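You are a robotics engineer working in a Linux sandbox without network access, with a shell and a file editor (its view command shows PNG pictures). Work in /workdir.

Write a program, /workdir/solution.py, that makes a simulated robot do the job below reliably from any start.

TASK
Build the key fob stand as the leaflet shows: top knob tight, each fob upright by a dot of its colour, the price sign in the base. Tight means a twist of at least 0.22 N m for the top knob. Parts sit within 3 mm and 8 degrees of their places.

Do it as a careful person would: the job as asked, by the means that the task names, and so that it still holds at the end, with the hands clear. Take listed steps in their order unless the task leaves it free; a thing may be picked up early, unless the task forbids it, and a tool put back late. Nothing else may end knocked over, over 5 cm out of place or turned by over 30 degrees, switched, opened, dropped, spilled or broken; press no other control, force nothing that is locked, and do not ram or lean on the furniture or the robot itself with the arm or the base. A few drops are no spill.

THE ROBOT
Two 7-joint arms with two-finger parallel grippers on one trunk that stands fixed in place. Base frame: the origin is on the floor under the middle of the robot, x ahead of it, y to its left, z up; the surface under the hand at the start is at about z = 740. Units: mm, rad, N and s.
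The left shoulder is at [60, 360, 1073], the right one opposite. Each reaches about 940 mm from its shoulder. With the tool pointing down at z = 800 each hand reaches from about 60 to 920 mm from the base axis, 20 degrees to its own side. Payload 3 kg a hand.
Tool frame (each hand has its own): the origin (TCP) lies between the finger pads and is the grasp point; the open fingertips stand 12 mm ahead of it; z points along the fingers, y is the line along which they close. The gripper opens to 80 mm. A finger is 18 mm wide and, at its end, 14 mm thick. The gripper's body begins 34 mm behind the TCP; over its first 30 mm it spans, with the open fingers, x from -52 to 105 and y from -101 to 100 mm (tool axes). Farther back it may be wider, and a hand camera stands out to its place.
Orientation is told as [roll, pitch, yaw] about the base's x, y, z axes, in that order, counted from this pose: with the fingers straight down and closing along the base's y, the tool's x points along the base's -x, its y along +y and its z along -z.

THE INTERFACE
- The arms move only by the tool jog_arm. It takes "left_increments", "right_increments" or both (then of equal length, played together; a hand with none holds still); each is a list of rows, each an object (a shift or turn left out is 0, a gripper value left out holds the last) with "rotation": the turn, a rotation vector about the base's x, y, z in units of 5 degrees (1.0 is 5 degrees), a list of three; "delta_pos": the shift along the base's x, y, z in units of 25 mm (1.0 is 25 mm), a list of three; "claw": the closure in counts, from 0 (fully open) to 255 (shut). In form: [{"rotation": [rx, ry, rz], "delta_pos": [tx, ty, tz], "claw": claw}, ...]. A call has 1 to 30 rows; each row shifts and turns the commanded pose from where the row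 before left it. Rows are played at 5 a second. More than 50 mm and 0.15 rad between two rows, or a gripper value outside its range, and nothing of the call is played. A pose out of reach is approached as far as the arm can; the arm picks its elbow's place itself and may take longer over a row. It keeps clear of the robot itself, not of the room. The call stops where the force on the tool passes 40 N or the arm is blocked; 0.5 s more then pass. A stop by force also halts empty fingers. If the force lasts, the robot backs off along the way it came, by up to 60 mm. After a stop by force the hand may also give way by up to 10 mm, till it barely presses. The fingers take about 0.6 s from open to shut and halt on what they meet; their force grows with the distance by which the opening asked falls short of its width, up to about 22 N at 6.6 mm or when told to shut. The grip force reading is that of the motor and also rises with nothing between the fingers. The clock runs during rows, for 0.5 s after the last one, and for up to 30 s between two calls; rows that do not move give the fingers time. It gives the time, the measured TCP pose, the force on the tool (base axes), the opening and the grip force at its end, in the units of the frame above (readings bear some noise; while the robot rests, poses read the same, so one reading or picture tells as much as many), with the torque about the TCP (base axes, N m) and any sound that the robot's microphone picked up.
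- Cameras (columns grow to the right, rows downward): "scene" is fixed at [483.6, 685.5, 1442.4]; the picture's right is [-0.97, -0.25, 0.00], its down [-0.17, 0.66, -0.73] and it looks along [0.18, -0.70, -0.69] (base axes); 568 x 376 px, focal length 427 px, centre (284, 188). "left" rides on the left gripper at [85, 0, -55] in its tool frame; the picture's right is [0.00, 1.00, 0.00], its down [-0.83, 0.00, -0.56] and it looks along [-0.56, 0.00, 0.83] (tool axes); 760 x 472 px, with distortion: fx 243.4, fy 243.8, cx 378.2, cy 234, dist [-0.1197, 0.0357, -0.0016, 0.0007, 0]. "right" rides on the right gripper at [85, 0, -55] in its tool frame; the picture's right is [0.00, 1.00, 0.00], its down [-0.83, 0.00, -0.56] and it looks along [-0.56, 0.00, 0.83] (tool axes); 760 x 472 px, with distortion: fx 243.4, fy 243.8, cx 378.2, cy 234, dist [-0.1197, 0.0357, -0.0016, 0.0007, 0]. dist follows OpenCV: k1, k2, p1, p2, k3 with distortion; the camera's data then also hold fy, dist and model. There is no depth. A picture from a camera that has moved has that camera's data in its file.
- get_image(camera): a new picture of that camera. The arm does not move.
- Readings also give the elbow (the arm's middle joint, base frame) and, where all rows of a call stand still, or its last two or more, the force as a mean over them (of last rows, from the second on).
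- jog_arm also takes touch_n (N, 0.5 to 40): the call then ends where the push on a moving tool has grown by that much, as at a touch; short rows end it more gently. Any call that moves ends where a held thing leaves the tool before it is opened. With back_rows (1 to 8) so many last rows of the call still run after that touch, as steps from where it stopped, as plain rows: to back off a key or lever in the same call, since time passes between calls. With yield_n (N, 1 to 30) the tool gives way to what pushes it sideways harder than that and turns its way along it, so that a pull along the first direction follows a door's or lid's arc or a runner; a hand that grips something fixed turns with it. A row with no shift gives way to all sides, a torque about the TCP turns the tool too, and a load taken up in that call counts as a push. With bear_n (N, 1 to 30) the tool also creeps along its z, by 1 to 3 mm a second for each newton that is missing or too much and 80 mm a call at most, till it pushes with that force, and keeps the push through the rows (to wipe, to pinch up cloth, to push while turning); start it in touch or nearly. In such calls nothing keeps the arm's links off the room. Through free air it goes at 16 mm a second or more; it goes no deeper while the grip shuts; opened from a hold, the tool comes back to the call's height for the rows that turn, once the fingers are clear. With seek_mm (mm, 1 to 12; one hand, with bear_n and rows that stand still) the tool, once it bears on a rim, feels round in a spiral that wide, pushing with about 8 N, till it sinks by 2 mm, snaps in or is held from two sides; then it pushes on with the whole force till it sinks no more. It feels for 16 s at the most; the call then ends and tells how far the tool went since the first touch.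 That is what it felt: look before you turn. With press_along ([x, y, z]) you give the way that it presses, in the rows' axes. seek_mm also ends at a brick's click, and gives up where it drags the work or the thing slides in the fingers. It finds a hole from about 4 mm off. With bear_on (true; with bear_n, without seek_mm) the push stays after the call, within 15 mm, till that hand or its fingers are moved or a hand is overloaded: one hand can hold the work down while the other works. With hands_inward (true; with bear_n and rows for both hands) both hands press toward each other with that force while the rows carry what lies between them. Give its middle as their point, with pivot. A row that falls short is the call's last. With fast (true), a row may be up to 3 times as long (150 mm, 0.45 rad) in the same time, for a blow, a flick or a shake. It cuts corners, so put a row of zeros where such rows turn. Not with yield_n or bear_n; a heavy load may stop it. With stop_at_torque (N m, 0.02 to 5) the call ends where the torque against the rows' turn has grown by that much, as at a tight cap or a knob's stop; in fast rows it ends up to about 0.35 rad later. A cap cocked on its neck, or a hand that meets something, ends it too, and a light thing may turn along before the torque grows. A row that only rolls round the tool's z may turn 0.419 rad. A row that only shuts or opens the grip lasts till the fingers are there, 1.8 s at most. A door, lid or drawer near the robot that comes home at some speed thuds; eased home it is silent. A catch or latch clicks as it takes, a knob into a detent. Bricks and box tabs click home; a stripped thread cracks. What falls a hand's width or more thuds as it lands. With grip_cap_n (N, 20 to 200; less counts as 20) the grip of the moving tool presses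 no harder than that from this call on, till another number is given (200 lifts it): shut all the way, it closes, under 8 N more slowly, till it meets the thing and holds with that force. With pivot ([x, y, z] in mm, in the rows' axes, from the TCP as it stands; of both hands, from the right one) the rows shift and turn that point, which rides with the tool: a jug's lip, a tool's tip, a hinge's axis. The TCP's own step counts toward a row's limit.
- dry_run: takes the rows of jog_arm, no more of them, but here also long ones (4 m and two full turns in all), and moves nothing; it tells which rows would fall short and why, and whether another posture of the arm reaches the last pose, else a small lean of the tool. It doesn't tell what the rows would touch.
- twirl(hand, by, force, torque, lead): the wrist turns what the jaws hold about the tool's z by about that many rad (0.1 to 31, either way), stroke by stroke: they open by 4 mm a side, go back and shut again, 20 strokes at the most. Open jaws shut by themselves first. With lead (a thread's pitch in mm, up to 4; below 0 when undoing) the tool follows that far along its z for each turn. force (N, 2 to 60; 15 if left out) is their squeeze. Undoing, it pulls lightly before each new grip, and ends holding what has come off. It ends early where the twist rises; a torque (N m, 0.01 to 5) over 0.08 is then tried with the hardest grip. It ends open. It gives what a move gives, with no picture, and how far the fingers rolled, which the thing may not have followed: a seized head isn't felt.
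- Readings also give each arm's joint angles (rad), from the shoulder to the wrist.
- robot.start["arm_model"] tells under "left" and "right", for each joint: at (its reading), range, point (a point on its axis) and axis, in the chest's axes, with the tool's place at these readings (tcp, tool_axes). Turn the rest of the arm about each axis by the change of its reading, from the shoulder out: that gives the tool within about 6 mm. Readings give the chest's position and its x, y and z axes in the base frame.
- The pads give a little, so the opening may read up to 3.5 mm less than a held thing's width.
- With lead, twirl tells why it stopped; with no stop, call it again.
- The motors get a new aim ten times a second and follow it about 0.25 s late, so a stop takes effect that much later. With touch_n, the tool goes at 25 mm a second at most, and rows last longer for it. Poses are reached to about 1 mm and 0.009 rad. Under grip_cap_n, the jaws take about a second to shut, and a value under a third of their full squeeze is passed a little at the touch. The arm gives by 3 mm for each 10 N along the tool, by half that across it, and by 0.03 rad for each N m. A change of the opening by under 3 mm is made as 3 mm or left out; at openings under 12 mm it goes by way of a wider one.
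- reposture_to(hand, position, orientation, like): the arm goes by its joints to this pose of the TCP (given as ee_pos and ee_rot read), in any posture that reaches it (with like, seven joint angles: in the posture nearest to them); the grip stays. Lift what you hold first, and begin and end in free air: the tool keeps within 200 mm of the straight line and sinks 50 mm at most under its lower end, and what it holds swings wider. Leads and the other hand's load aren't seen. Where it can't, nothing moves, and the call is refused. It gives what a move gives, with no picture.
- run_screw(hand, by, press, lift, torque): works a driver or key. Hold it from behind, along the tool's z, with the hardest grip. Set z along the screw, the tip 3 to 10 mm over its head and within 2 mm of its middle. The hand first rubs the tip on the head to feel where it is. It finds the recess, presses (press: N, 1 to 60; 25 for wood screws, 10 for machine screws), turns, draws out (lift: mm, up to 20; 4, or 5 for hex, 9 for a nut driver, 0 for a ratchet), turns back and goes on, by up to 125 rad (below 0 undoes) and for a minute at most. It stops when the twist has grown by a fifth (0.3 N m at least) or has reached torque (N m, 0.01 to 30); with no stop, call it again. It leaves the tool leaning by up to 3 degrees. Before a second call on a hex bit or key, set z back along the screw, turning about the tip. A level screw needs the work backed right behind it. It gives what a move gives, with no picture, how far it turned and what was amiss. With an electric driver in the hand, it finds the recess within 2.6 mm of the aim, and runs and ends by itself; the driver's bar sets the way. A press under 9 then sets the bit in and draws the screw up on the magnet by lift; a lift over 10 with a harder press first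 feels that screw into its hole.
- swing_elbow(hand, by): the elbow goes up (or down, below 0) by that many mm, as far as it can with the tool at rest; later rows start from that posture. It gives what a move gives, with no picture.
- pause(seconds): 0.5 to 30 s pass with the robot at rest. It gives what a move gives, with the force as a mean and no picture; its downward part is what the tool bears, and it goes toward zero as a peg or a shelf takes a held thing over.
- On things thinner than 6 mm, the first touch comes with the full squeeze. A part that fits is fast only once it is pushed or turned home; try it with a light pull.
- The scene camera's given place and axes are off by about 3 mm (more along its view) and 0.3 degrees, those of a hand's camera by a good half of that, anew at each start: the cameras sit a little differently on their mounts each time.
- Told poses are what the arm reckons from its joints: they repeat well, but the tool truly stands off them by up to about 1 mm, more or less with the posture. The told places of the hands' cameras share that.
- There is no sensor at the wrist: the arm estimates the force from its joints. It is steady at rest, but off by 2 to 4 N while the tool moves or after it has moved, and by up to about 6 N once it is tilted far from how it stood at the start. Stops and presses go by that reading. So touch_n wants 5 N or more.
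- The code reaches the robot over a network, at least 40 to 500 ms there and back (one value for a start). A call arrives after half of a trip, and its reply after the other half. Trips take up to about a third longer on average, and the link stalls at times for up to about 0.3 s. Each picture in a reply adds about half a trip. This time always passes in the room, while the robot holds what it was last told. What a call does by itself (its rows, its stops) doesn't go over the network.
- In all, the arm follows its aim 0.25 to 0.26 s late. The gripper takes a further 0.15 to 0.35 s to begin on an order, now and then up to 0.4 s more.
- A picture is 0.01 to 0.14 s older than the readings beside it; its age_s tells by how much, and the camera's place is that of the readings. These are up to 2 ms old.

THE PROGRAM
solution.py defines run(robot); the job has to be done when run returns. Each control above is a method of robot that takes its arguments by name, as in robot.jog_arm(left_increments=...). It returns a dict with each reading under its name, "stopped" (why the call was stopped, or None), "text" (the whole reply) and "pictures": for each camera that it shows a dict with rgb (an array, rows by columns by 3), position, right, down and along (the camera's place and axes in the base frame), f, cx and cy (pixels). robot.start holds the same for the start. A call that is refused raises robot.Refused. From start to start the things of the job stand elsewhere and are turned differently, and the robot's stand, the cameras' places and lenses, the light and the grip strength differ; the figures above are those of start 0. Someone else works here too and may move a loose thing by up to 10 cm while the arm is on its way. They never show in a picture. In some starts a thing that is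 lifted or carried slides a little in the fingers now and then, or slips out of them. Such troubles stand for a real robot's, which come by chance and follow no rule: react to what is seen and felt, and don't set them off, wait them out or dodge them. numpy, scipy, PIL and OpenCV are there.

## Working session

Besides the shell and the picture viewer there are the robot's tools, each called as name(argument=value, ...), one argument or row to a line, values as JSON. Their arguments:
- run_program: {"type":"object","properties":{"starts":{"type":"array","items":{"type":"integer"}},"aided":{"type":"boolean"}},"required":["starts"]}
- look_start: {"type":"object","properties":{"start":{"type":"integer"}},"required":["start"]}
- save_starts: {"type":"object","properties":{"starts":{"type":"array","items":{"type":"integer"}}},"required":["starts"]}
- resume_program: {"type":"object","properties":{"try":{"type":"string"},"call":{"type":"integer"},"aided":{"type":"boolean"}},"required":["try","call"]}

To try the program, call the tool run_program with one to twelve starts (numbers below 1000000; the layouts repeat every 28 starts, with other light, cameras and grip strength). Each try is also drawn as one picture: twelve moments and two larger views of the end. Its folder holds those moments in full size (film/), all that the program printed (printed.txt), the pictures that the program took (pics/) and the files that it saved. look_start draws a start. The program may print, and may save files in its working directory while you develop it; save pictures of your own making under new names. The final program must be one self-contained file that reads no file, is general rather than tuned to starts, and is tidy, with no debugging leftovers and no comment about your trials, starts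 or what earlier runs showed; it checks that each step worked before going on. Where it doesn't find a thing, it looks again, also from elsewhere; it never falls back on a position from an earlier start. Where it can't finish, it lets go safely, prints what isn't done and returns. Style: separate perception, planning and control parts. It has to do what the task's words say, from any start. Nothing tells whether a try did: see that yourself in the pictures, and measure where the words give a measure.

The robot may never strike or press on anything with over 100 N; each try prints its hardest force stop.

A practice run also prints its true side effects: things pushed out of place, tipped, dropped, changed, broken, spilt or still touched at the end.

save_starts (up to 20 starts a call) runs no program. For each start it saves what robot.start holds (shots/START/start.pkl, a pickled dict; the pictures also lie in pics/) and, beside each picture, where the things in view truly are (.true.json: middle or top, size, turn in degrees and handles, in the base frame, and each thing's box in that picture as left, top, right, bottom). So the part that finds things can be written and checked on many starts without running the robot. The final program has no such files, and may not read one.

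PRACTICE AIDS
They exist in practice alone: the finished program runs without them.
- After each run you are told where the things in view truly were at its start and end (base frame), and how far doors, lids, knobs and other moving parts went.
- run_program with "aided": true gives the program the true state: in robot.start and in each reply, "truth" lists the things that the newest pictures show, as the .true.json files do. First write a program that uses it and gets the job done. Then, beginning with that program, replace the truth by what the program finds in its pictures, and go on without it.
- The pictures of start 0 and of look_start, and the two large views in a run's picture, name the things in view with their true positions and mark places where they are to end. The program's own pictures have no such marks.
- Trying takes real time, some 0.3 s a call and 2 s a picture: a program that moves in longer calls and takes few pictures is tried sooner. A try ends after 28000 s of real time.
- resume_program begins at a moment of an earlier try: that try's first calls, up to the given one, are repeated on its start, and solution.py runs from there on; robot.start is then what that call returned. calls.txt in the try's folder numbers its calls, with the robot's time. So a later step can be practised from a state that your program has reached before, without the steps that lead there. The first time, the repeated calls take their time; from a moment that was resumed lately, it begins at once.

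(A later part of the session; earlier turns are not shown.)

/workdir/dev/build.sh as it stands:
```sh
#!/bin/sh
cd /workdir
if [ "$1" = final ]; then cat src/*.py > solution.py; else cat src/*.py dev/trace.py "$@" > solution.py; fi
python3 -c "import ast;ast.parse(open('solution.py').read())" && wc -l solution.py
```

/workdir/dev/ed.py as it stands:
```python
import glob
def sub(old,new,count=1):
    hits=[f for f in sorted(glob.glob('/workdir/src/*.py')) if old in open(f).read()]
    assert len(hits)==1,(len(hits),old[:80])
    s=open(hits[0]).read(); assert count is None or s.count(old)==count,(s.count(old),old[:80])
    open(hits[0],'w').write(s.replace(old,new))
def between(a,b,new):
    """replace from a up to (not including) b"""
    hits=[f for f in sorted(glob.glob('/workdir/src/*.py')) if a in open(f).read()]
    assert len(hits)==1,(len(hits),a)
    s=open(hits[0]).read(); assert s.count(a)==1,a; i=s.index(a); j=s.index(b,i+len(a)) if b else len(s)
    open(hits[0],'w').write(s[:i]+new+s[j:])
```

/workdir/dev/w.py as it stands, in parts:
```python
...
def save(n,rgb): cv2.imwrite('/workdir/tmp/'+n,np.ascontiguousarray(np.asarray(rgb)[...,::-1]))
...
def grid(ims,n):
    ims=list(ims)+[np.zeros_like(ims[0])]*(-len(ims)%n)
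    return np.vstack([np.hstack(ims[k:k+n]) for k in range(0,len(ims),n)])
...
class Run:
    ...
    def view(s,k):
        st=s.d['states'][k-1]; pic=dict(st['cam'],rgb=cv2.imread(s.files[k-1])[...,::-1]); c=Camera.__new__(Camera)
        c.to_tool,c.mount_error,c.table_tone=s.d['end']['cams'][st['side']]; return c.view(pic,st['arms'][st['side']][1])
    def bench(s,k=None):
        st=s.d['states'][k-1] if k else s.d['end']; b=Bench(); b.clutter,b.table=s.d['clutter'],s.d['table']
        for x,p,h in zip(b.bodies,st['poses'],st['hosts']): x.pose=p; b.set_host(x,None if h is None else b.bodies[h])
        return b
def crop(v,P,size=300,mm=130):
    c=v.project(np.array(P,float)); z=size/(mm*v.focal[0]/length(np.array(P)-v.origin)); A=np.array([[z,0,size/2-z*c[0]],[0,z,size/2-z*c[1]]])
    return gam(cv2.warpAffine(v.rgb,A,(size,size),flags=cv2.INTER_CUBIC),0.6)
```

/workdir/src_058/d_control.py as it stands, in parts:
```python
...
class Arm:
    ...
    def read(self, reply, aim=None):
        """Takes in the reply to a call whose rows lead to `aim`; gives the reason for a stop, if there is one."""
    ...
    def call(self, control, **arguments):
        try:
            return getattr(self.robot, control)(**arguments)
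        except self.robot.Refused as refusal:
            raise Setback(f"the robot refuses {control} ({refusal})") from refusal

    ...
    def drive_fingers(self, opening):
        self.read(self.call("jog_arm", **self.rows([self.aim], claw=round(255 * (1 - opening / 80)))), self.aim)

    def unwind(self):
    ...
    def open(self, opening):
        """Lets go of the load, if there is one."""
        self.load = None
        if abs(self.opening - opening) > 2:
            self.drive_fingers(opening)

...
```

run_program(
  starts=[176,177,178,179,180,181,182,183,184,185,186,187],
)

```text
start 176: the program ran to its end; ended at 1063 s after 501 calls; force stops 0; side effects: none; picture: runs/058_start176/film.png
truly, at the start (base frame, mm): stand base middle [767.0, -10.0, 847.0], turned -93.0 degrees; short sleeve middle [593.0, -47.0, 750.0], turned 86.0 degrees; long sleeve middle [618.0, 67.0, 767.0], turned -37.0 degrees; orange sleeve middle [677.0, 170.0, 762.0], turned -14.0 degrees; large tier middle [846.0, 207.0, 755.0], turned 82.0 degrees; small tier middle [894.0, -218.0, 755.0], turned 10.0 degrees; red key fob middle [608.0, -167.0, 778.0], turned -98.0 degrees; blue key fob middle [599.0, -228.0, 778.0], turned -98.0 degrees; red key fob middle [647.0, -172.0, 778.0], turned -98.0 degrees; blue key fob middle [639.0, -234.0, 778.0], turned -98.0 degrees; red key fob middle [687.0, -178.0, 778.0], turned -98.0 degrees; blue key fob middle [678.0, -239.0, 778.0], turned -98.0 degrees; red key fob middle [727.0, -183.0, 778.0], turned -98.0 degrees; blue key fob middle [718.0, -245.0, 778.0], turned -98.0 degrees; green key fob middle [591.0, -289.0, 778.0], turned -98.0 degrees; green key fob middle [630.0, -295.0, 778.0],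 turned -98.0 degrees
truly, at the end (base frame, mm): stand base middle [719.0, -7.0, 847.0], turned 27.0 degrees; long sleeve middle [705.0, 19.0, 841.0], turned 20.0 degrees; orange sleeve middle [704.0, 19.0, 920.0], turned 104.0 degrees; large tier middle [705.0, 20.0, 799.0], turned -153.0 degrees; small tier middle [704.0, 19.0, 883.0], turned -152.0 degrees; red key fob middle [637.0, -16.0, 822.0], turned -63.0 degrees; blue key fob middle [682.0, -53.0, 822.0], turned -18.0 degrees; red key fob middle [772.0, 55.0, 822.0], turned -62.0 degrees; blue key fob middle [727.0, 92.0, 822.0], turned -18.0 degrees; red key fob middle [670.0, 87.0, 822.0], turned 27.0 degrees; blue key fob middle [778.0, -4.0, 822.0], turned -108.0 degrees; red key fob middle [739.0, -49.0, 822.0], turned -153.0 degrees; blue key fob middle [632.0, 42.0, 822.0], turned 72.0 degrees; green key fob middle [740.0, 38.0, 906.0], turned 118.0 degrees; green key fob middle [685.0, 54.0, 906.0], turned 28.0 degrees; green key fob middle [669.0, 1.0, 906.0], turned 117.0 degrees
[474] holder is not where it was.
[501] The key fob stand is built.
calls 501 pics 80 sim 1062.8 real 1300 heard [37, 67]

start 177: the program ran to its end; ended at 1131 s after 563 calls; force stops 0; side effects: none; picture: runs/058_start177/film.png
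truly, at the start (base frame, mm): stand base middle [726.0, -56.0, 847.0], turned -100.0 degrees; short sleeve middle [575.0, 98.0, 750.0], turned -51.0 degrees; long sleeve middle [854.0, 60.0, 767.0], turned -64.0 degrees; orange sleeve middle [615.0, 240.0, 762.0], turned -22.0 degrees; large tier middle [827.0, 234.0, 755.0], turned -35.0 degrees; small tier middle [762.0, -245.0, 755.0], turned -8.0 degrees; red key fob middle [537.0, -202.0, 778.0], turned -105.0 degrees; blue key fob middle [521.0, -262.0, 778.0], turned -105.0 degrees; red key fob middle [576.0, -213.0, 778.0], turned -105.0 degrees; blue key fob middle [560.0, -273.0, 778.0], turned -105.0 degrees; red key fob middle [614.0, -223.0, 778.0], turned -105.0 degrees; blue key fob middle [598.0, -283.0, 778.0], turned -105.0 degrees; red key fob middle [653.0, -233.0, 778.0], turned -105.0 degrees; blue key fob middle [637.0, -293.0, 778.0], turned -105.0 degrees; green key fob middle [505.0, -322.0, 778.0], turned -105.0 degrees; green key fob middle [544.0, -332.0, 778.0], turned -105.0 degrees
truly, at the end (base frame, mm): stand base middle [708.0, -43.0, 847.0], turned -115.0 degrees; long sleeve middle [735.0, -56.0, 841.0], turned -89.0 degrees; orange sleeve middle [735.0, -56.0, 920.0], turned -34.0 degrees; large tier middle [735.0, -56.0, 799.0], turned -25.0 degrees; small tier middle [735.0, -56.0, 883.0], turned -25.0 degrees; red key fob middle [766.0, 12.0, 822.0], turned 155.0 degrees; blue key fob middle [761.0, -128.0, 822.0], turned 20.0 degrees; red key fob middle [703.0, -125.0, 822.0], turned 155.0 degrees; blue key fob middle [664.0, -83.0, 822.0], turned -70.0 degrees; red key fob middle [666.0, -24.0, 822.0], turned -115.0 degrees; blue key fob middle [807.0, -30.0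, 822.0], turned -69.0 degrees; red key fob middle [804.0, -89.0, 822.0], turned -115.0 degrees; blue key fob middle [710.0, 15.0, 822.0], turned 20.0 degrees; green key fob middle [771.0, -74.0, 906.0], turned 65.0 degrees; green key fob middle [751.0, -20.0, 906.0], turned 155.0 degrees; green key fob middle [698.0, -39.0, 906.0], turned 65.0 degrees
[54] large tier has slipped from the fingers.
[563] The key fob stand is built.
calls 563 pics 81 sim 1130.8 real 1445 heard [37, 78]

start 178: the program ran to its end; ended at 1214 s after 508 calls; force stops 0; side effects: none; picture: runs/058_start178/film.png
truly, at the start (base frame, mm): stand base middle [859.0, 67.0, 847.0], turned -107.0 degrees; short sleeve middle [647.0, 448.0, 750.0], turned -8.0 degrees; long sleeve middle [675.0, -64.0, 767.0], turned -6.0 degrees; orange sleeve middle [680.0, 78.0, 762.0], turned -28.0 degrees; large tier middle [826.0, 340.0, 755.0], turned 122.0 degrees; small tier middle [910.0, -126.0, 755.0], turned -76.0 degrees; red key fob middle [681.0, -130.0, 778.0], turned -88.0 degrees; blue key fob middle [683.0, -192.0, 778.0], turned -88.0 degrees; red key fob middle [721.0, -129.0, 778.0], turned -88.0 degrees; blue key fob middle [723.0, -191.0, 778.0], turned -88.0 degrees; red key fob middle [761.0, -128.0, 778.0], turned -88.0 degrees; blue key fob middle [763.0, -190.0, 778.0], turned -88.0 degrees; red key fob middle [801.0, -126.0, 778.0], turned -88.0 degrees; blue key fob middle [803.0, -188.0, 778.0], turned -88.0 degrees; green key fob middle [685.0, -254.0, 778.0], turned -88.0 degrees; green key fob middle [725.0, -253.0, 778.0], turned -88.0 degrees
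truly, at the end (base frame, mm): stand base middle [728.0, 72.0, 847.0], turned -93.0 degrees; long sleeve middle [757.0, 70.0, 841.0], turned 125.0 degrees; orange sleeve middle [757.0, 70.0, 920.0], turned -17.0 degrees; large tier middle [758.0, 70.0, 799.0], turned 87.0 degrees; small tier middle [758.0, 70.0, 883.0], turned -93.0 degrees; red key fob middle [754.0, -6.0, 822.0], turned -3.0 degrees; blue key fob middle [808.0, 14.0, 822.0], turned 42.0 degrees; red key fob middle [762.0, 146.0, 822.0], turned 177.0 degrees; blue key fob middle [701.0, 19.0, 822.0], turned 132.0 degrees; red key fob middle [682.0, 74.0, 822.0], turned -94.0 degrees; blue key fob middle [814.0, 121.0, 822.0], turned 132.0 degrees; red key fob middle [834.0, 67.0, 822.0], turned 86.0 degrees; blue key fob middle [707.0, 127.0, 822.0], turned -138.0 degrees; green key fob middle [759.0, 110.0, 906.0], turned 178.0 degrees; green key fob middle [798.0, 68.0, 906.0], turned -93.0 degrees; green key fob middle [717.0, 72.0, 906.0], turned -93.0 degrees
[130] small tier is not where it was.
[508] The key fob stand is built.
calls 508 pics 82 sim 1214.0 real 1458 heard [38, 59]

start 179: the program ran to its end; ended at 1043 s after 475 calls; force stops 0; side effects: none; picture: runs/058_start179/film.png
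truly, at the start (base frame, mm): stand base middle [738.0, 17.0, 847.0], turned 130.0 degrees; short sleeve middle [550.0, 107.0, 750.0], turned 2.0 degrees; long sleeve middle [542.0, 197.0, 767.0], turned 139.0 degrees; orange sleeve middle [577.0, 335.0, 762.0], turned -133.0 degrees; large tier middle [850.0, 268.0, 755.0], turned 72.0 degrees; small tier middle [776.0, -198.0, 755.0], turned -175.0 degrees; red key fob middle [552.0, -173.0, 778.0], turned -94.0 degrees; blue key fob middle [547.0, -235.0, 778.0], turned -94.0 degrees; red key fob middle [592.0, -176.0, 778.0], turned -94.0 degrees; blue key fob middle [587.0, -238.0, 778.0], turned -94.0 degrees; red key fob middle [631.0, -179.0, 778.0], turned -94.0 degrees; blue key fob middle [627.0, -241.0, 778.0], turned -94.0 degrees; red key fob middle [671.0, -182.0, 778.0], turned -94.0 degrees; blue key fob middle [666.0, -244.0, 778.0], turned -94.0 degrees; green key fob middle [542.0, -297.0, 778.0], turned -94.0 degrees; green key fob middle [582.0, -300.0, 778.0], turned -94.0 degrees
truly, at the end (base frame, mm): stand base middle [698.0, -13.0, 847.0], turned 9.0 degrees; long sleeve middle [693.0, 17.0, 841.0], turned 8.0 degrees; orange sleeve middle [694.0, 17.0, 920.0], turned 70.0 degrees; large tier middle [694.0, 16.0, 799.0], turned -81.0 degrees; small tier middle [694.0, 17.0, 883.0], turned 98.0 degrees; red key fob middle [682.0, 92.0, 822.0], turned -171.0 degrees; blue key fob middle [648.0, -45.0, 822.0], turned -37.0 degrees; red key fob middle [769.0, 28.0, 822.0], turned -81.0 degrees; blue key fob middle [755.0, -29.0, 822.0], turned -126.0 degrees; red key fob middle [618.0, 5.0, 822.0], turned 99.0 degrees; blue key fob middle [632.0, 62.0, 822.0], turned 53.0 degrees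; red key fob middle [705.0, -59.0, 822.0], turned -171.0 degrees; blue key fob middle [739.0, 77.0, 822.0], turned -37.0 degrees; green key fob middle [733.0, 23.0, 906.0], turned 99.0 degrees; green key fob middle [688.0, 57.0, 906.0], turned 8.0 degrees; green key fob middle [700.0, -23.0, 906.0], turned -172.0 degrees
[475] The key fob stand is built.
calls 475 pics 75 sim 1042.7 real 1288 heard [37, 61]

start 180: the program ran to its end; ended at 959 s after 475 calls; force stops 0; side effects: none; picture: runs/058_start180/film.png
truly, at the start (base frame, mm): stand base middle [646.0, -130.0, 847.0], turned -108.0 degrees; short sleeve middle [635.0, -2.0, 750.0], turned 63.0 degrees; long sleeve middle [536.0, 156.0, 767.0], turned 151.0 degrees; orange sleeve middle [529.0, 70.0, 762.0], turned -125.0 degrees; large tier middle [718.0, 159.0, 755.0], turned 164.0 degrees; small tier middle [699.0, -318.0, 755.0], turned -111.0 degrees; red key fob middle [483.0, -269.0, 778.0], turned -101.0 degrees; blue key fob middle [471.0, -330.0, 778.0], turned -101.0 degrees; red key fob middle [522.0, -276.0, 778.0], turned -101.0 degrees; blue key fob middle [511.0, -337.0, 778.0], turned -101.0 degrees; red key fob middle [561.0, -283.0, 778.0], turned -101.0 degrees; blue key fob middle [550.0, -344.0, 778.0], turned -101.0 degrees; red key fob middle [601.0, -291.0, 778.0], turned -101.0 degrees; blue key fob middle [589.0, -352.0, 778.0], turned -101.0 degrees; green key fob middle [460.0, -390.0, 778.0], turned -101.0 degrees; green key fob middle [499.0, -398.0, 778.0], turned -101.0 degrees
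truly, at the end (base frame, mm): stand base middle [696.0, -122.0, 847.0], turned 42.0 degrees; long sleeve middle [677.0, -100.0, 841.0], turned -62.0 degrees; orange sleeve middle [676.0, -100.0, 920.0], turned 21.0 degrees; large tier middle [676.0, -100.0, 799.0], turned -48.0 degrees; small tier middle [676.0, -100.0, 883.0], turned 42.0 degrees; red key fob middle [620.0, -151.0, 822.0], turned -47.0 degrees; blue key fob middle [752.0, -103.0, 822.0], turned 87.0 degrees; red key fob middle [732.0, -48.0, 822.0], turned -48.0 degrees; blue key fob middle [673.0, -176.0, 822.0], turned -3.0 degrees; red key fob middle [727.0, -155.0, 822.0], turned 42.0 degrees; blue key fob middle [679.0, -24.0, 822.0], turned -3.0 degrees; red key fob middle [625.0, -43.0, 822.0], turned -138.0 degrees; blue key fob middle [600.0, -96.0, 822.0], turned 88.0 degrees; green key fob middle [649.0, -70.0, 906.0], turned -138.0 degrees; green key fob middle [647.0, -127.0, 906.0], turned 133.0 degrees; green key fob middle [706.0, -73.0, 906.0], turned -47.0 degrees
[475] The key fob stand is built.
calls 475 pics 73 sim 959.0 real 1179 heard [39, 67]

start 181: the program ran to its end; ended at 1196 s after 581 calls; force stops 0; side effects: none; picture: runs/058_start181/film.png
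truly, at the start (base frame, mm): stand base middle [730.0, 114.0, 847.0], turned -90.0 degrees; short sleeve middle [538.0, 440.0, 750.0], turned 177.0 degrees; long sleeve middle [536.0, 242.0, 767.0], turned 36.0 degrees; orange sleeve middle [565.0, 3.0, 762.0], turned -139.0 degrees; large tier middle [734.0, 426.0, 755.0], turned -123.0 degrees; small tier middle [845.0, -51.0, 755.0], turned -81.0 degrees; red key fob middle [578.0, -80.0, 778.0], turned -84.0 degrees; blue key fob middle [584.0, -141.0, 778.0], turned -84.0 degrees; red key fob middle [618.0, -76.0, 778.0], turned -84.0 degrees; blue key fob middle [624.0, -137.0, 778.0], turned -84.0 degrees; red key fob middle [657.0, -71.0, 778.0], turned -84.0 degrees; blue key fob middle [664.0, -133.0, 778.0], turned -84.0 degrees; red key fob middle [697.0, -67.0, 778.0], turned -84.0 degrees; blue key fob middle [704.0, -129.0, 778.0], turned -84.0 degrees; green key fob middle [591.0, -203.0, 778.0], turned -84.0 degrees; green key fob middle [631.0, -199.0, 778.0], turned -84.0 degrees
truly, at the end (base frame, mm): stand base middle [661.0, 102.0, 847.0], turned 29.0 degrees; long sleeve middle [647.0, 129.0, 841.0], turned -115.0 degrees; orange sleeve middle [647.0, 128.0, 920.0], turned -20.0 degrees; large tier middle [647.0, 129.0, 799.0], turned 28.0 degrees; small tier middle [647.0, 129.0, 883.0], turned 28.0 degrees; red key fob middle [581.0, 93.0, 822.0], turned -61.0 degrees; blue key fob middle [626.0, 56.0, 822.0], turned -17.0 degrees; red key fob middle [683.0, 62.0, 822.0], turned -151.0 degrees; blue key fob middle [669.0, 201.0, 822.0], turned 163.0 degrees; red key fob middle [714.0, 165.0, 822.0], turned -62.0 degrees; blue key fob middle [720.0, 107.0, 822.0], turned -107.0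 degrees; red key fob middle [611.0, 195.0, 822.0], turned 28.0 degrees; blue key fob middle [575.0, 150.0, 822.0], turned 73.0 degrees; green key fob middle [667.0, 94.0, 906.0], turned 28.0 degrees; green key fob middle [612.0, 109.0, 906.0], turned -62.0 degrees; green key fob middle [628.0, 164.0, 906.0], turned 28.0 degrees
[64] long sleeve is not where it was.
[81] long sleeve has slipped from the fingers.
[581] The key fob stand is built.
calls 581 pics 83 sim 1196.2 real 1451 heard [37, 56]

start 182: the program ran to its end; ended at 1094 s after 491 calls; force stops 1, the hardest at 40 N; side effects: none; picture: runs/058_start182/film.png
truly, at the start (base frame, mm): stand base middle [687.0, 302.0, 847.0], turned -75.0 degrees; short sleeve middle [545.0, 147.0, 750.0], turned -157.0 degrees; long sleeve middle [497.0, 405.0, 767.0], turned -42.0 degrees; orange sleeve middle [482.0, 561.0, 762.0], turned -94.0 degrees; large tier middle [687.0, 574.0, 755.0], turned -103.0 degrees; small tier middle [803.0, 145.0, 755.0], turned 136.0 degrees; red key fob middle [584.0, 80.0, 778.0], turned -78.0 degrees; blue key fob middle [597.0, 19.0, 778.0], turned -78.0 degrees; red key fob middle [623.0, 88.0, 778.0], turned -78.0 degrees; blue key fob middle [636.0, 28.0, 778.0], turned -78.0 degrees; red key fob middle [662.0, 97.0, 778.0], turned -78.0 degrees; blue key fob middle [675.0, 36.0, 778.0], turned -78.0 degrees; red key fob middle [701.0, 105.0, 778.0], turned -78.0 degrees; blue key fob middle [714.0, 44.0, 778.0], turned -78.0 degrees; green key fob middle [610.0, -41.0, 778.0], turned -78.0 degrees; green key fob middle [649.0, -33.0, 778.0], turned -78.0 degrees
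truly, at the end (base frame, mm): stand base middle [691.0, 320.0, 847.0], turned -106.0 degrees; long sleeve middle [720.0, 311.0, 841.0], turned -74.0 degrees; orange sleeve middle [720.0, 312.0, 920.0], turned -137.0 degrees; large tier middle [720.0, 312.0, 799.0], turned -106.0 degrees; small tier middle [720.0, 312.0, 883.0], turned 74.0 degrees; red key fob middle [741.0, 385.0, 822.0], turned 164.0 degrees; blue key fob middle [758.0, 245.0, 822.0], turned 29.0 degrees; red key fob middle [647.0, 333.0, 822.0], turned 74.0 degrees; blue key fob middle [654.0, 274.0, 822.0], turned 119.0 degrees; red key fob middle [699.0, 238.0, 822.0], turned 164.0 degrees; blue key fob middle [787.0, 348.0, 822.0], turned -61.0 degrees; red key fob middle [793.0, 290.0, 822.0], turned -106.0 degrees; blue key fob middle [683.0, 378.0, 822.0], turned -152.0 degrees; green key fob middle [731.0, 350.0, 906.0], turned 164.0 degrees; green key fob middle [709.0, 273.0, 906.0], turned -16.0 degrees; green key fob middle [681.0, 323.0, 906.0], turned -107.0 degrees
[107] orange sleeve has slipped from the fingers.
[139] orange sleeve does not sit in its place.
[491] The key fob stand is built.
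calls 491 pics 85 sim 1094.4 real 1321 heard [38, 58]

start 183: the program ran to its end; ended at 1030 s after 455 calls; force stops 0; side effects: none; picture: runs/058_start183/film.png
truly, at the start (base frame, mm): stand base middle [735.0, 83.0, 847.0], turned 32.0 degrees; short sleeve middle [564.0, 134.0, 750.0], turned -26.0 degrees; long sleeve middle [543.0, 352.0, 767.0], turned 96.0 degrees; orange sleeve middle [808.0, 249.0, 762.0], turned -84.0 degrees; large tier middle [729.0, 429.0, 755.0], turned 160.0 degrees; small tier middle [915.0, -172.0, 755.0], turned 161.0 degrees; red key fob middle [563.0, -74.0, 778.0], turned -90.0 degrees; blue key fob middle [563.0, -136.0, 778.0], turned -90.0 degrees; red key fob middle [603.0, -74.0, 778.0], turned -90.0 degrees; blue key fob middle [603.0, -136.0, 778.0], turned -90.0 degrees; red key fob middle [643.0, -74.0, 778.0], turned -90.0 degrees; blue key fob middle [643.0, -136.0, 778.0], turned -90.0 degrees; red key fob middle [683.0, -74.0, 778.0], turned -90.0 degrees; blue key fob middle [683.0, -136.0, 778.0], turned -90.0 degrees; green key fob middle [563.0, -198.0, 778.0], turned -90.0 degrees; green key fob middle [603.0, -198.0, 778.0], turned -90.0 degrees
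truly, at the end (base frame, mm): stand base middle [624.0, 113.0, 847.0], turned -58.0 degrees; long sleeve middle [650.0, 128.0, 841.0], turned 3.0 degrees; orange sleeve middle [650.0, 128.0, 920.0], turned -173.0 degrees; large tier middle [650.0, 128.0, 799.0], turned 31.0 degrees; small tier middle [650.0, 128.0, 883.0], turned 32.0 degrees; red key fob middle [609.0, 193.0, 822.0], turned -148.0 degrees; blue key fob middle [668.0, 203.0, 822.0], turned 166.0 degrees; red key fob middle [714.0, 168.0, 822.0], turned -59.0 degrees; blue key fob middle [632.0, 54.0, 822.0], turned 166.0 degrees; red key fob middle [689.0, 64.0, 822.0], turned -149.0 degrees; blue key fob middle [575.0, 146.0, 822.0], turned 76.0 degrees; red key fob middle [585.0, 88.0, 822.0], turned -58.0 degrees; blue key fob middle [724.0, 111.0, 822.0], turned 76.0 degrees; green key fob middle [684.0, 149.0, 906.0], turned 122.0 degrees; green key fob middle [629.0, 162.0, 906.0], turned -149.0 degrees; green key fob middle [616.0, 107.0, 906.0], turned -58.0 degrees
[29] short sleeve is not where it was.
[455] The key fob stand is built.
calls 455 pics 74 sim 1029.9 real 1216 heard [53, 73]

start 184: the program ran to its end; ended at 962 s after 434 calls; force stops 0; side effects: none; picture: runs/058_start184/film.png
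truly, at the start (base frame, mm): stand base middle [724.0, 226.0, 847.0], turned -85.0 degrees; short sleeve middle [547.0, 489.0, 750.0], turned 99.0 degrees; long sleeve middle [563.0, 238.0, 767.0], turned 143.0 degrees; orange sleeve middle [501.0, 554.0, 762.0], turned 150.0 degrees; large tier middle [771.0, 523.0, 755.0], turned -142.0 degrees; small tier middle [816.0, 63.0, 755.0], turned 3.0 degrees; red key fob middle [569.0, 20.0, 778.0], turned -84.0 degrees; blue key fob middle [575.0, -41.0, 778.0], turned -84.0 degrees; red key fob middle [608.0, 24.0, 778.0], turned -84.0 degrees; blue key fob middle [614.0, -37.0, 778.0], turned -84.0 degrees; red key fob middle [648.0, 28.0, 778.0], turned -84.0 degrees; blue key fob middle [654.0, -33.0, 778.0], turned -84.0 degrees; red key fob middle [688.0, 32.0, 778.0], turned -84.0 degrees; blue key fob middle [694.0, -30.0, 778.0], turned -84.0 degrees; green key fob middle [581.0, -103.0, 778.0], turned -84.0 degrees; green key fob middle [621.0, -99.0, 778.0], turned -84.0 degrees
truly, at the end (base frame, mm): stand base middle [633.0, 252.0, 847.0], turned -160.0 degrees; long sleeve middle [644.0, 224.0, 841.0], turned 70.0 degrees; orange sleeve middle [643.0, 224.0, 920.0], turned 80.0 degrees; large tier middle [643.0, 224.0, 799.0], turned 109.0 degrees; small tier middle [643.0, 224.0, 883.0], turned 19.0 degrees; red key fob middle [714.0, 250.0, 822.0], turned 110.0 degrees; blue key fob middle [676.0, 293.0, 822.0], turned 155.0 degrees; red key fob middle [618.0, 296.0, 822.0], turned 19.0 degrees; blue key fob middle [712.0, 191.0, 822.0], turned -116.0 degrees; red key fob middle [571.0, 199.0, 822.0], turned -71.0 degrees; blue key fob middle [611.0, 156.0, 822.0], turned 154.0 degrees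; red key fob middle [669.0, 152.0, 822.0], turned 19.0 degrees; blue key fob middle [574.0, 257.0, 822.0], turned -116.0 degrees; green key fob middle [630.0, 262.0, 906.0], turned -161.0 degrees; green key fob middle [681.0, 237.0, 906.0], turned 109.0 degrees; green key fob middle [606.0, 211.0, 906.0], turned -71.0 degrees
[434] The key fob stand is built.
calls 434 pics 71 sim 961.9 real 1155 heard [36]

start 185: the program ran to its end; ended at 1117 s after 521 calls; force stops 0; side effects: none; picture: runs/058_start185/film.png
truly, at the start (base frame, mm): stand base middle [737.0, 6.0, 847.0], turned 109.0 degrees; short sleeve middle [548.0, -36.0, 750.0], turned 165.0 degrees; long sleeve middle [570.0, 108.0, 767.0], turned -160.0 degrees; orange sleeve middle [616.0, 267.0, 762.0], turned -90.0 degrees; large tier middle [773.0, 289.0, 755.0], turned -23.0 degrees; small tier middle [837.0, -181.0, 755.0], turned 97.0 degrees; red key fob middle [565.0, -188.0, 778.0], turned -87.0 degrees; blue key fob middle [568.0, -250.0, 778.0], turned -87.0 degrees; red key fob middle [605.0, -186.0, 778.0], turned -87.0 degrees; blue key fob middle [608.0, -248.0, 778.0], turned -87.0 degrees; red key fob middle [645.0, -184.0, 778.0], turned -87.0 degrees; blue key fob middle [648.0, -246.0, 778.0], turned -87.0 degrees; red key fob middle [684.0, -182.0, 778.0], turned -87.0 degrees; blue key fob middle [688.0, -244.0, 778.0], turned -87.0 degrees; green key fob middle [571.0, -312.0, 778.0], turned -87.0 degrees; green key fob middle [611.0, -310.0, 778.0], turned -87.0 degrees
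truly, at the end (base frame, mm): stand base middle [669.0, 37.0, 847.0], turned -134.0 degrees; long sleeve middle [691.0, 16.0, 841.0], turned -41.0 degrees; orange sleeve middle [691.0, 16.0, 920.0], turned 30.0 degrees; large tier middle [691.0, 16.0, 799.0], turned 136.0 degrees; small tier middle [691.0, 16.0, 883.0], turned -134.0 degrees; red key fob middle [638.0, -38.0, 822.0], turned -44.0 degrees; blue key fob middle [692.0, -59.0, 822.0], turned 1.0 degrees; red key fob middle [746.0, -37.0, 822.0], turned 46.0 degrees; blue key fob middle [689.0, 92.0, 822.0], turned 1.0 degrees; red key fob middle [744.0, 71.0, 822.0], turned -44.0 degrees; blue key fob middle [767.0, 17.0, 822.0], turned -89.0 degrees; red key fob middle [636.0, 69.0, 822.0], turned 46.0 degrees; blue key fob middle [615.0, 15.0, 822.0], turned 91.0 degrees; green key fob middle [662.0, 44.0, 906.0], turned -134.0 degrees; green key fob middle [663.0, -13.0, 906.0], turned 136.0 degrees; green key fob middle [719.0, 45.0, 906.0], turned -44.0 degrees
[28] short sleeve is not where it was.
[521] The key fob stand is built.
calls 521 pics 79 sim 1117.2 real 1329 heard [52, 73]

start 186: the program ran to its end; ended at 1123 s after 491 calls; force stops 0; side effects: none; picture: runs/058_start186/film.png
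truly, at the start (base frame, mm): stand base middle [778.0, 102.0, 847.0], turned -88.0 degrees; short sleeve middle [593.0, 161.0, 750.0], turned 170.0 degrees; long sleeve middle [603.0, 52.0, 767.0], turned -55.0 degrees; orange sleeve middle [852.0, 249.0, 762.0], turned 157.0 degrees; large tier middle [807.0, 425.0, 755.0], turned -60.0 degrees; small tier middle [856.0, -76.0, 755.0], turned -84.0 degrees; red key fob middle [619.0, -69.0, 778.0], turned -90.0 degrees; blue key fob middle [619.0, -131.0, 778.0], turned -90.0 degrees; red key fob middle [659.0, -69.0, 778.0], turned -90.0 degrees; blue key fob middle [659.0, -131.0, 778.0], turned -90.0 degrees; red key fob middle [699.0, -69.0, 778.0], turned -90.0 degrees; blue key fob middle [699.0, -131.0, 778.0], turned -90.0 degrees; red key fob middle [739.0, -69.0, 778.0], turned -90.0 degrees; blue key fob middle [739.0, -131.0, 778.0], turned -90.0 degrees; green key fob middle [619.0, -193.0, 778.0], turned -90.0 degrees; green key fob middle [659.0, -193.0, 778.0], turned -90.0 degrees
truly, at the end (base frame, mm): stand base middle [698.0, 105.0, 847.0], turned 15.0 degrees; long sleeve middle [690.0, 133.0, 841.0], turned 20.0 degrees; orange sleeve middle [691.0, 134.0, 920.0], turned -98.0 degrees; large tier middle [691.0, 134.0, 799.0], turned 15.0 degrees; small tier middle [690.0, 134.0, 883.0], turned 15.0 degrees; red key fob middle [617.0, 113.0, 822.0], turned -75.0 degrees; blue key fob middle [653.0, 68.0, 822.0], turned -29.0 degrees; red key fob middle [710.0, 61.0, 822.0], turned 15.0 degrees; blue key fob middle [756.0, 95.0, 822.0], turned -120.0 degrees; red key fob middle [764.0, 153.0, 822.0], turned 105.0 degrees; blue key fob middle [729.0, 199.0, 822.0], turned -30.0 degrees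; red key fob middle [670.0, 207.0, 822.0], turned -166.0 degrees; blue key fob middle [624.0, 171.0, 822.0], turned -121.0 degrees; green key fob middle [700.0, 95.0, 906.0], turned 16.0 degrees; green key fob middle [680.0, 173.0, 906.0], turned -165.0 degrees; green key fob middle [729.0, 144.0, 906.0], turned -76.0 degrees
[491] The key fob stand is built.
calls 491 pics 77 sim 1122.5 real 1358 heard [37, 59]

start 187: the program ran to its end; ended at 982 s after 461 calls; force stops 0; side effects: none; picture: runs/058_start187/film.png
truly, at the start (base frame, mm): stand base middle [639.0, -68.0, 847.0], turned -106.0 degrees; short sleeve middle [600.0, -184.0, 750.0], turned -147.0 degrees; long sleeve middle [603.0, 133.0, 767.0], turned -50.0 degrees; orange sleeve middle [591.0, 208.0, 762.0], turned 178.0 degrees; large tier middle [798.0, 200.0, 755.0], turned 99.0 degrees; small tier middle [761.0, -454.0, 755.0], turned 56.0 degrees; red key fob middle [500.0, -224.0, 778.0], turned -103.0 degrees; blue key fob middle [487.0, -284.0, 778.0], turned -103.0 degrees; red key fob middle [539.0, -233.0, 778.0], turned -103.0 degrees; blue key fob middle [526.0, -293.0, 778.0], turned -103.0 degrees; red key fob middle [578.0, -242.0, 778.0], turned -103.0 degrees; blue key fob middle [565.0, -302.0, 778.0], turned -103.0 degrees; red key fob middle [617.0, -251.0, 778.0], turned -103.0 degrees; blue key fob middle [604.0, -311.0, 778.0], turned -103.0 degrees; green key fob middle [473.0, -345.0, 778.0], turned -103.0 degrees; green key fob middle [512.0, -354.0, 778.0], turned -103.0 degrees
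truly, at the end (base frame, mm): stand base middle [693.0, -78.0, 847.0], turned 43.0 degrees; long sleeve middle [673.0, -57.0, 841.0], turned 98.0 degrees; orange sleeve middle [673.0, -56.0, 920.0], turned -32.0 degrees; large tier middle [673.0, -56.0, 799.0], turned -137.0 degrees; small tier middle [673.0, -56.0, 883.0], turned -137.0 degrees; red key fob middle [616.0, -107.0, 822.0], turned -47.0 degrees; blue key fob middle [669.0, -132.0, 822.0], turned -2.0 degrees; red key fob middle [728.0, -4.0, 822.0], turned -47.0 degrees; blue key fob middle [749.0, -58.0, 822.0], turned -92.0 degrees; red key fob middle [724.0, -111.0, 822.0], turned 43.0 degrees; blue key fob middle [675.0, 20.0, 822.0], turned -2.0 degrees; red key fob middle [621.0, 0.0, 822.0], turned 43.0 degrees; blue key fob middle [596.0, -53.0, 822.0], turned 88.0 degrees; green key fob middle [700.0, -85.0, 906.0], turned 42.0 degrees; green key fob middle [702.0, -29.0, 906.0], turned 133.0 degrees; green key fob middle [645.0, -27.0, 906.0], turned 43.0 degrees
[461] The key fob stand is built.
calls 461 pics 73 sim 982.1 real 1206 heard [37, 59]
```

```bash
cd /workdir; W=190 dev/lg 058_start182 104 156 | cut -c1-190; cat > tmp/t.py <<'E'
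exec(open('/workdir/dev/w.py').read())
ims=[]
for n in range(176,188):
    R=Run('058_start%d'%n); k=len(R.d['states']); B=R.bench(); ims.append(crop(R.view(k),B.sign.middle,300,110))
save('a.png',grid(ims,4))
E
python3 tmp/t.py; for n in $(seq 176 187); do echo -n "$n: "; grep -B3 "= wring" runs/058_start$n/log.txt | grep -o "Tz [-0-9.]*\|-> .*" | tr '\n' ' '; echo; done
```

```text
104 = feel [482.4 560.6 777.1 0. 15. 0.] -> 0.58
107 jog l 24 [583.3 441.6 821.4] [0.3 14.8 -0.1] F [-1.5 -0.8 0.8] Tz 0.01 w 18.3 STOP 9  the held thing left the tool; the commanded pose is now the measured one 
107 PRINT Trying again, as the orange sleeve has slipped from the fingers.
107 > find orange sleeve
114 search orange sleeve pic 25 2 True [565.2 459. 762.] z [-0.0, -0.0, 1.0] xz 0.00 None
116 = choose -> T(left orange sleeve c0.8 pick[565.2 459. 778. 0. 15. -62.4] place[716.4 310.1 935.3 0. 15. -60.1] drop0)
119 fit refine orange sleeve pic 26 [565.1 458.5 739. -0.1 0. -2.4] d [-0.09 -0.53 -1.04 -0.12 0.05 0.] sup 0.70 pres 0.86
121 = feel [565.1 458.5 777. 0. 15. -62.4] -> 0.14
122 jog l 1 [564.8 458.3 777.4] [-0.1 15. -62.7] F [0.2 -1.4 0.4] Tz 0.06 w 31.0 STOP 1  the force on the tool passed its limit at 40 N (the readings are from after the 
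125 fit refine base pic 27 [715.4 309.4 739. -0.2 0.2 14.9] d [-0.06 -1.62 -0.29 -0.22 0.11 0.06] sup 0.87 pres 0.39
125 fit grip_seen orange sleeve pic 27 [716.3 310. 962.6 0.3 -0.1 -0.] d [-0.05 -0.11 -0.94 -0.05 0.02 0.] sup 0.04 pres 
125 fit grip_seen orange sleeve pic 27 [716.6 309.4 962.4 -0.4 -0.4 -0.] d [-0.73 -0.04 -1.17 -0.01 0.77 0.] sup 0.04 pres 
127 = feel [715.5 310.6 965.1 0. 15.1 -60.1] -> 0.15
128 = feel [715.5 310.6 935.1 0. 15.1 -60.1] -> 0.55
132 fit sits orange sleeve pic 28 [716.2 308.4 903.1 1.2 0.1 -0.] d [0.36 -1.76 6.1 1.17 0.12 -0.01] sup 0.09 pres 0.00
136 fit sits orange sleeve pic 29 [714.1 310.3 887.7 -0.3 -0.6 0.1] d [-1.71 0.14 -9.29 -0.26 -0.58 0.11] sup 0.22 pres 0.00
139 fit sits orange sleeve pic 30 [715.5 309.6 892.3 0.3 -0.1 0.] d [-0.32 -0.58 -4.74 0.29 -0.13 0.01] sup 0.14 pres 0.01
139 PRINT Trying again, as the orange sleeve does not sit in its place.
139 > find base
145 search base pic 32 2 True [716.9 310.1 847.5] z [-0.0, 0.0, 1.0] xz 0.00 None
145 > find orange sleeve
151 search orange sleeve pic 34 2 True [592.2 436.8 762.] z [-0.0, -0.0, 1.0] xz 0.00 None
153 = choose -> T(left orange sleeve c0.8 pick[592.2 436.8 778. 0. 15. -63.2] place[716.9 310.1 936. 0. 15. -60.] drop0)
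176: Tz 0.42 Tz 0.54 Tz 0.10 -> True 
177: Tz 0.39 Tz 0.40 Tz 0.05 -> True 
178: Tz 0.35 Tz 0.40 Tz -0.07 -> True 
179: Tz 0.13 Tz 0.26 Tz -0.11 -> True 
180: Tz 0.55 Tz 0.69 Tz 0.23 -> True 
181: Tz 0.49 Tz 0.76 Tz 0.15 -> True 
182: Tz 0.48 Tz 0.64 Tz 0.10 -> True 
183: Tz 0.32 Tz 0.38 Tz 0.05 -> True 
184: Tz 0.50 Tz 0.56 Tz 0.01 -> True 
185: Tz 0.37 Tz 0.71 Tz 0.16 -> True 
186: Tz 0.27 Tz 0.30 Tz -0.12 -> True 
187: Tz 0.33 Tz 0.43 Tz 0.08 -> True 
```

View /workdir/tmp/a.png

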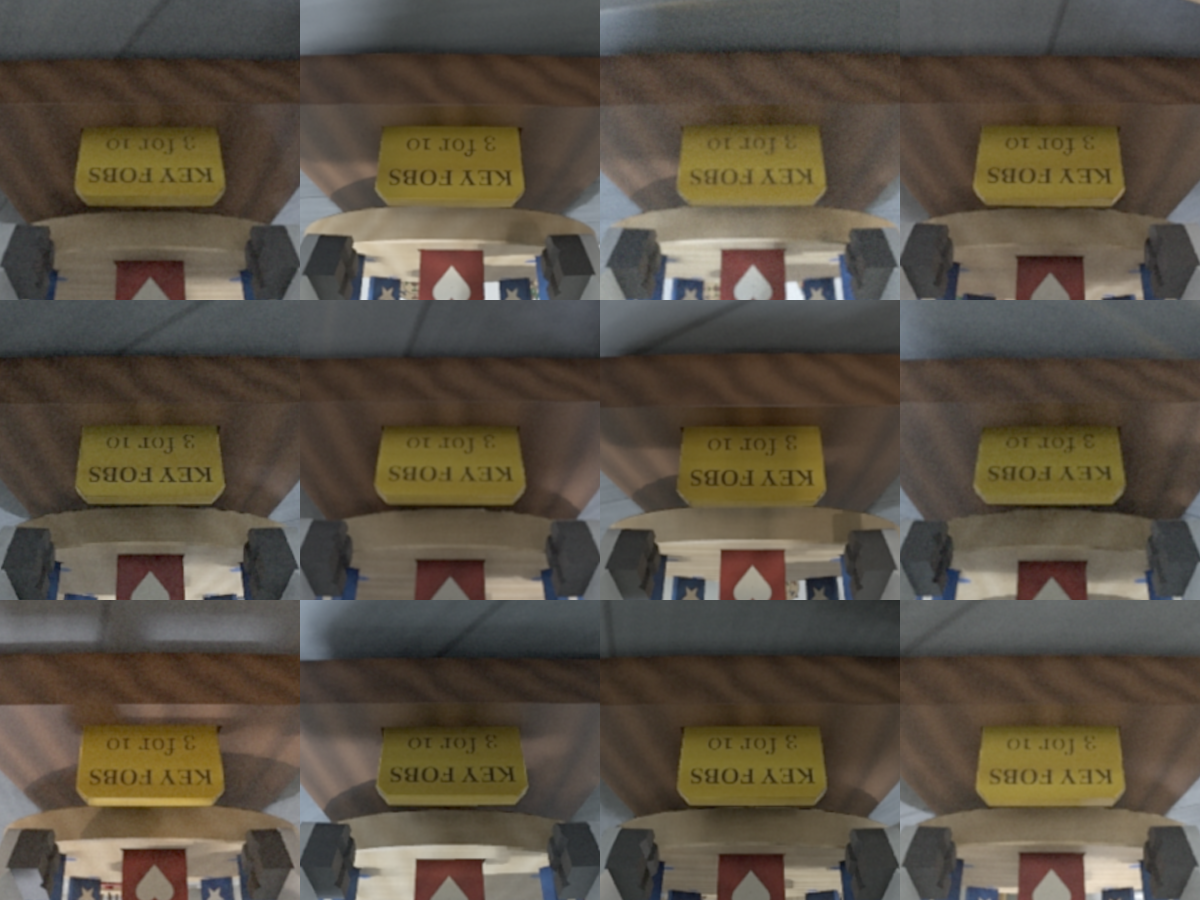

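```bash
cd /workdir; cat > tmp/e1.py <<'E'
exec(open('/workdir/dev/ed.py').read())
sub('''        self.read(self.call("jog_arm", **self.rows([self.aim], claw=round(255 * (1 - opening / 80)))), self.aim)
''','''        """A stop by force halts the fingers short of their squeeze, so the order is then given again."""
        for _ in range(3):
            rows = self.rows([self.aim], claw=round(255 * (1 - opening / 80)))
            if not self.read(self.call("jog_arm", **rows), self.aim):
                return
''')
E
python3 tmp/e1.py; python3 dev/lint.py | tail -1; dev/build.sh; grep -h "passed its limit" runs/0[45]*/log.txt | sed -E 's/ +/ /g' | cut -c1-110
```

```text
long []
2527 solution.py
 119 382 jog l 12 {'bear_n': 15, 'press_along': [0, 0, -1]} [851.4 45. 770.2] [ 0. -20.2 -29.7] F [ 0. -1.1 1.
 320 798 jog r 1 [ 591.1 -261.2 783.6] [ 0.1 -24.1 166.6] F [ 1. -1.3 -1.1] Tz -0.04 w 27.1 q [ 0.084 0.635 0.
 122 223 jog l 1 [564.8 458.3 777.4] [ -0.1 15. -62.7] F [ 0.2 -1.4 0.4] Tz 0.06 w 31.0 q [-0.442 0.518 0.269 
```

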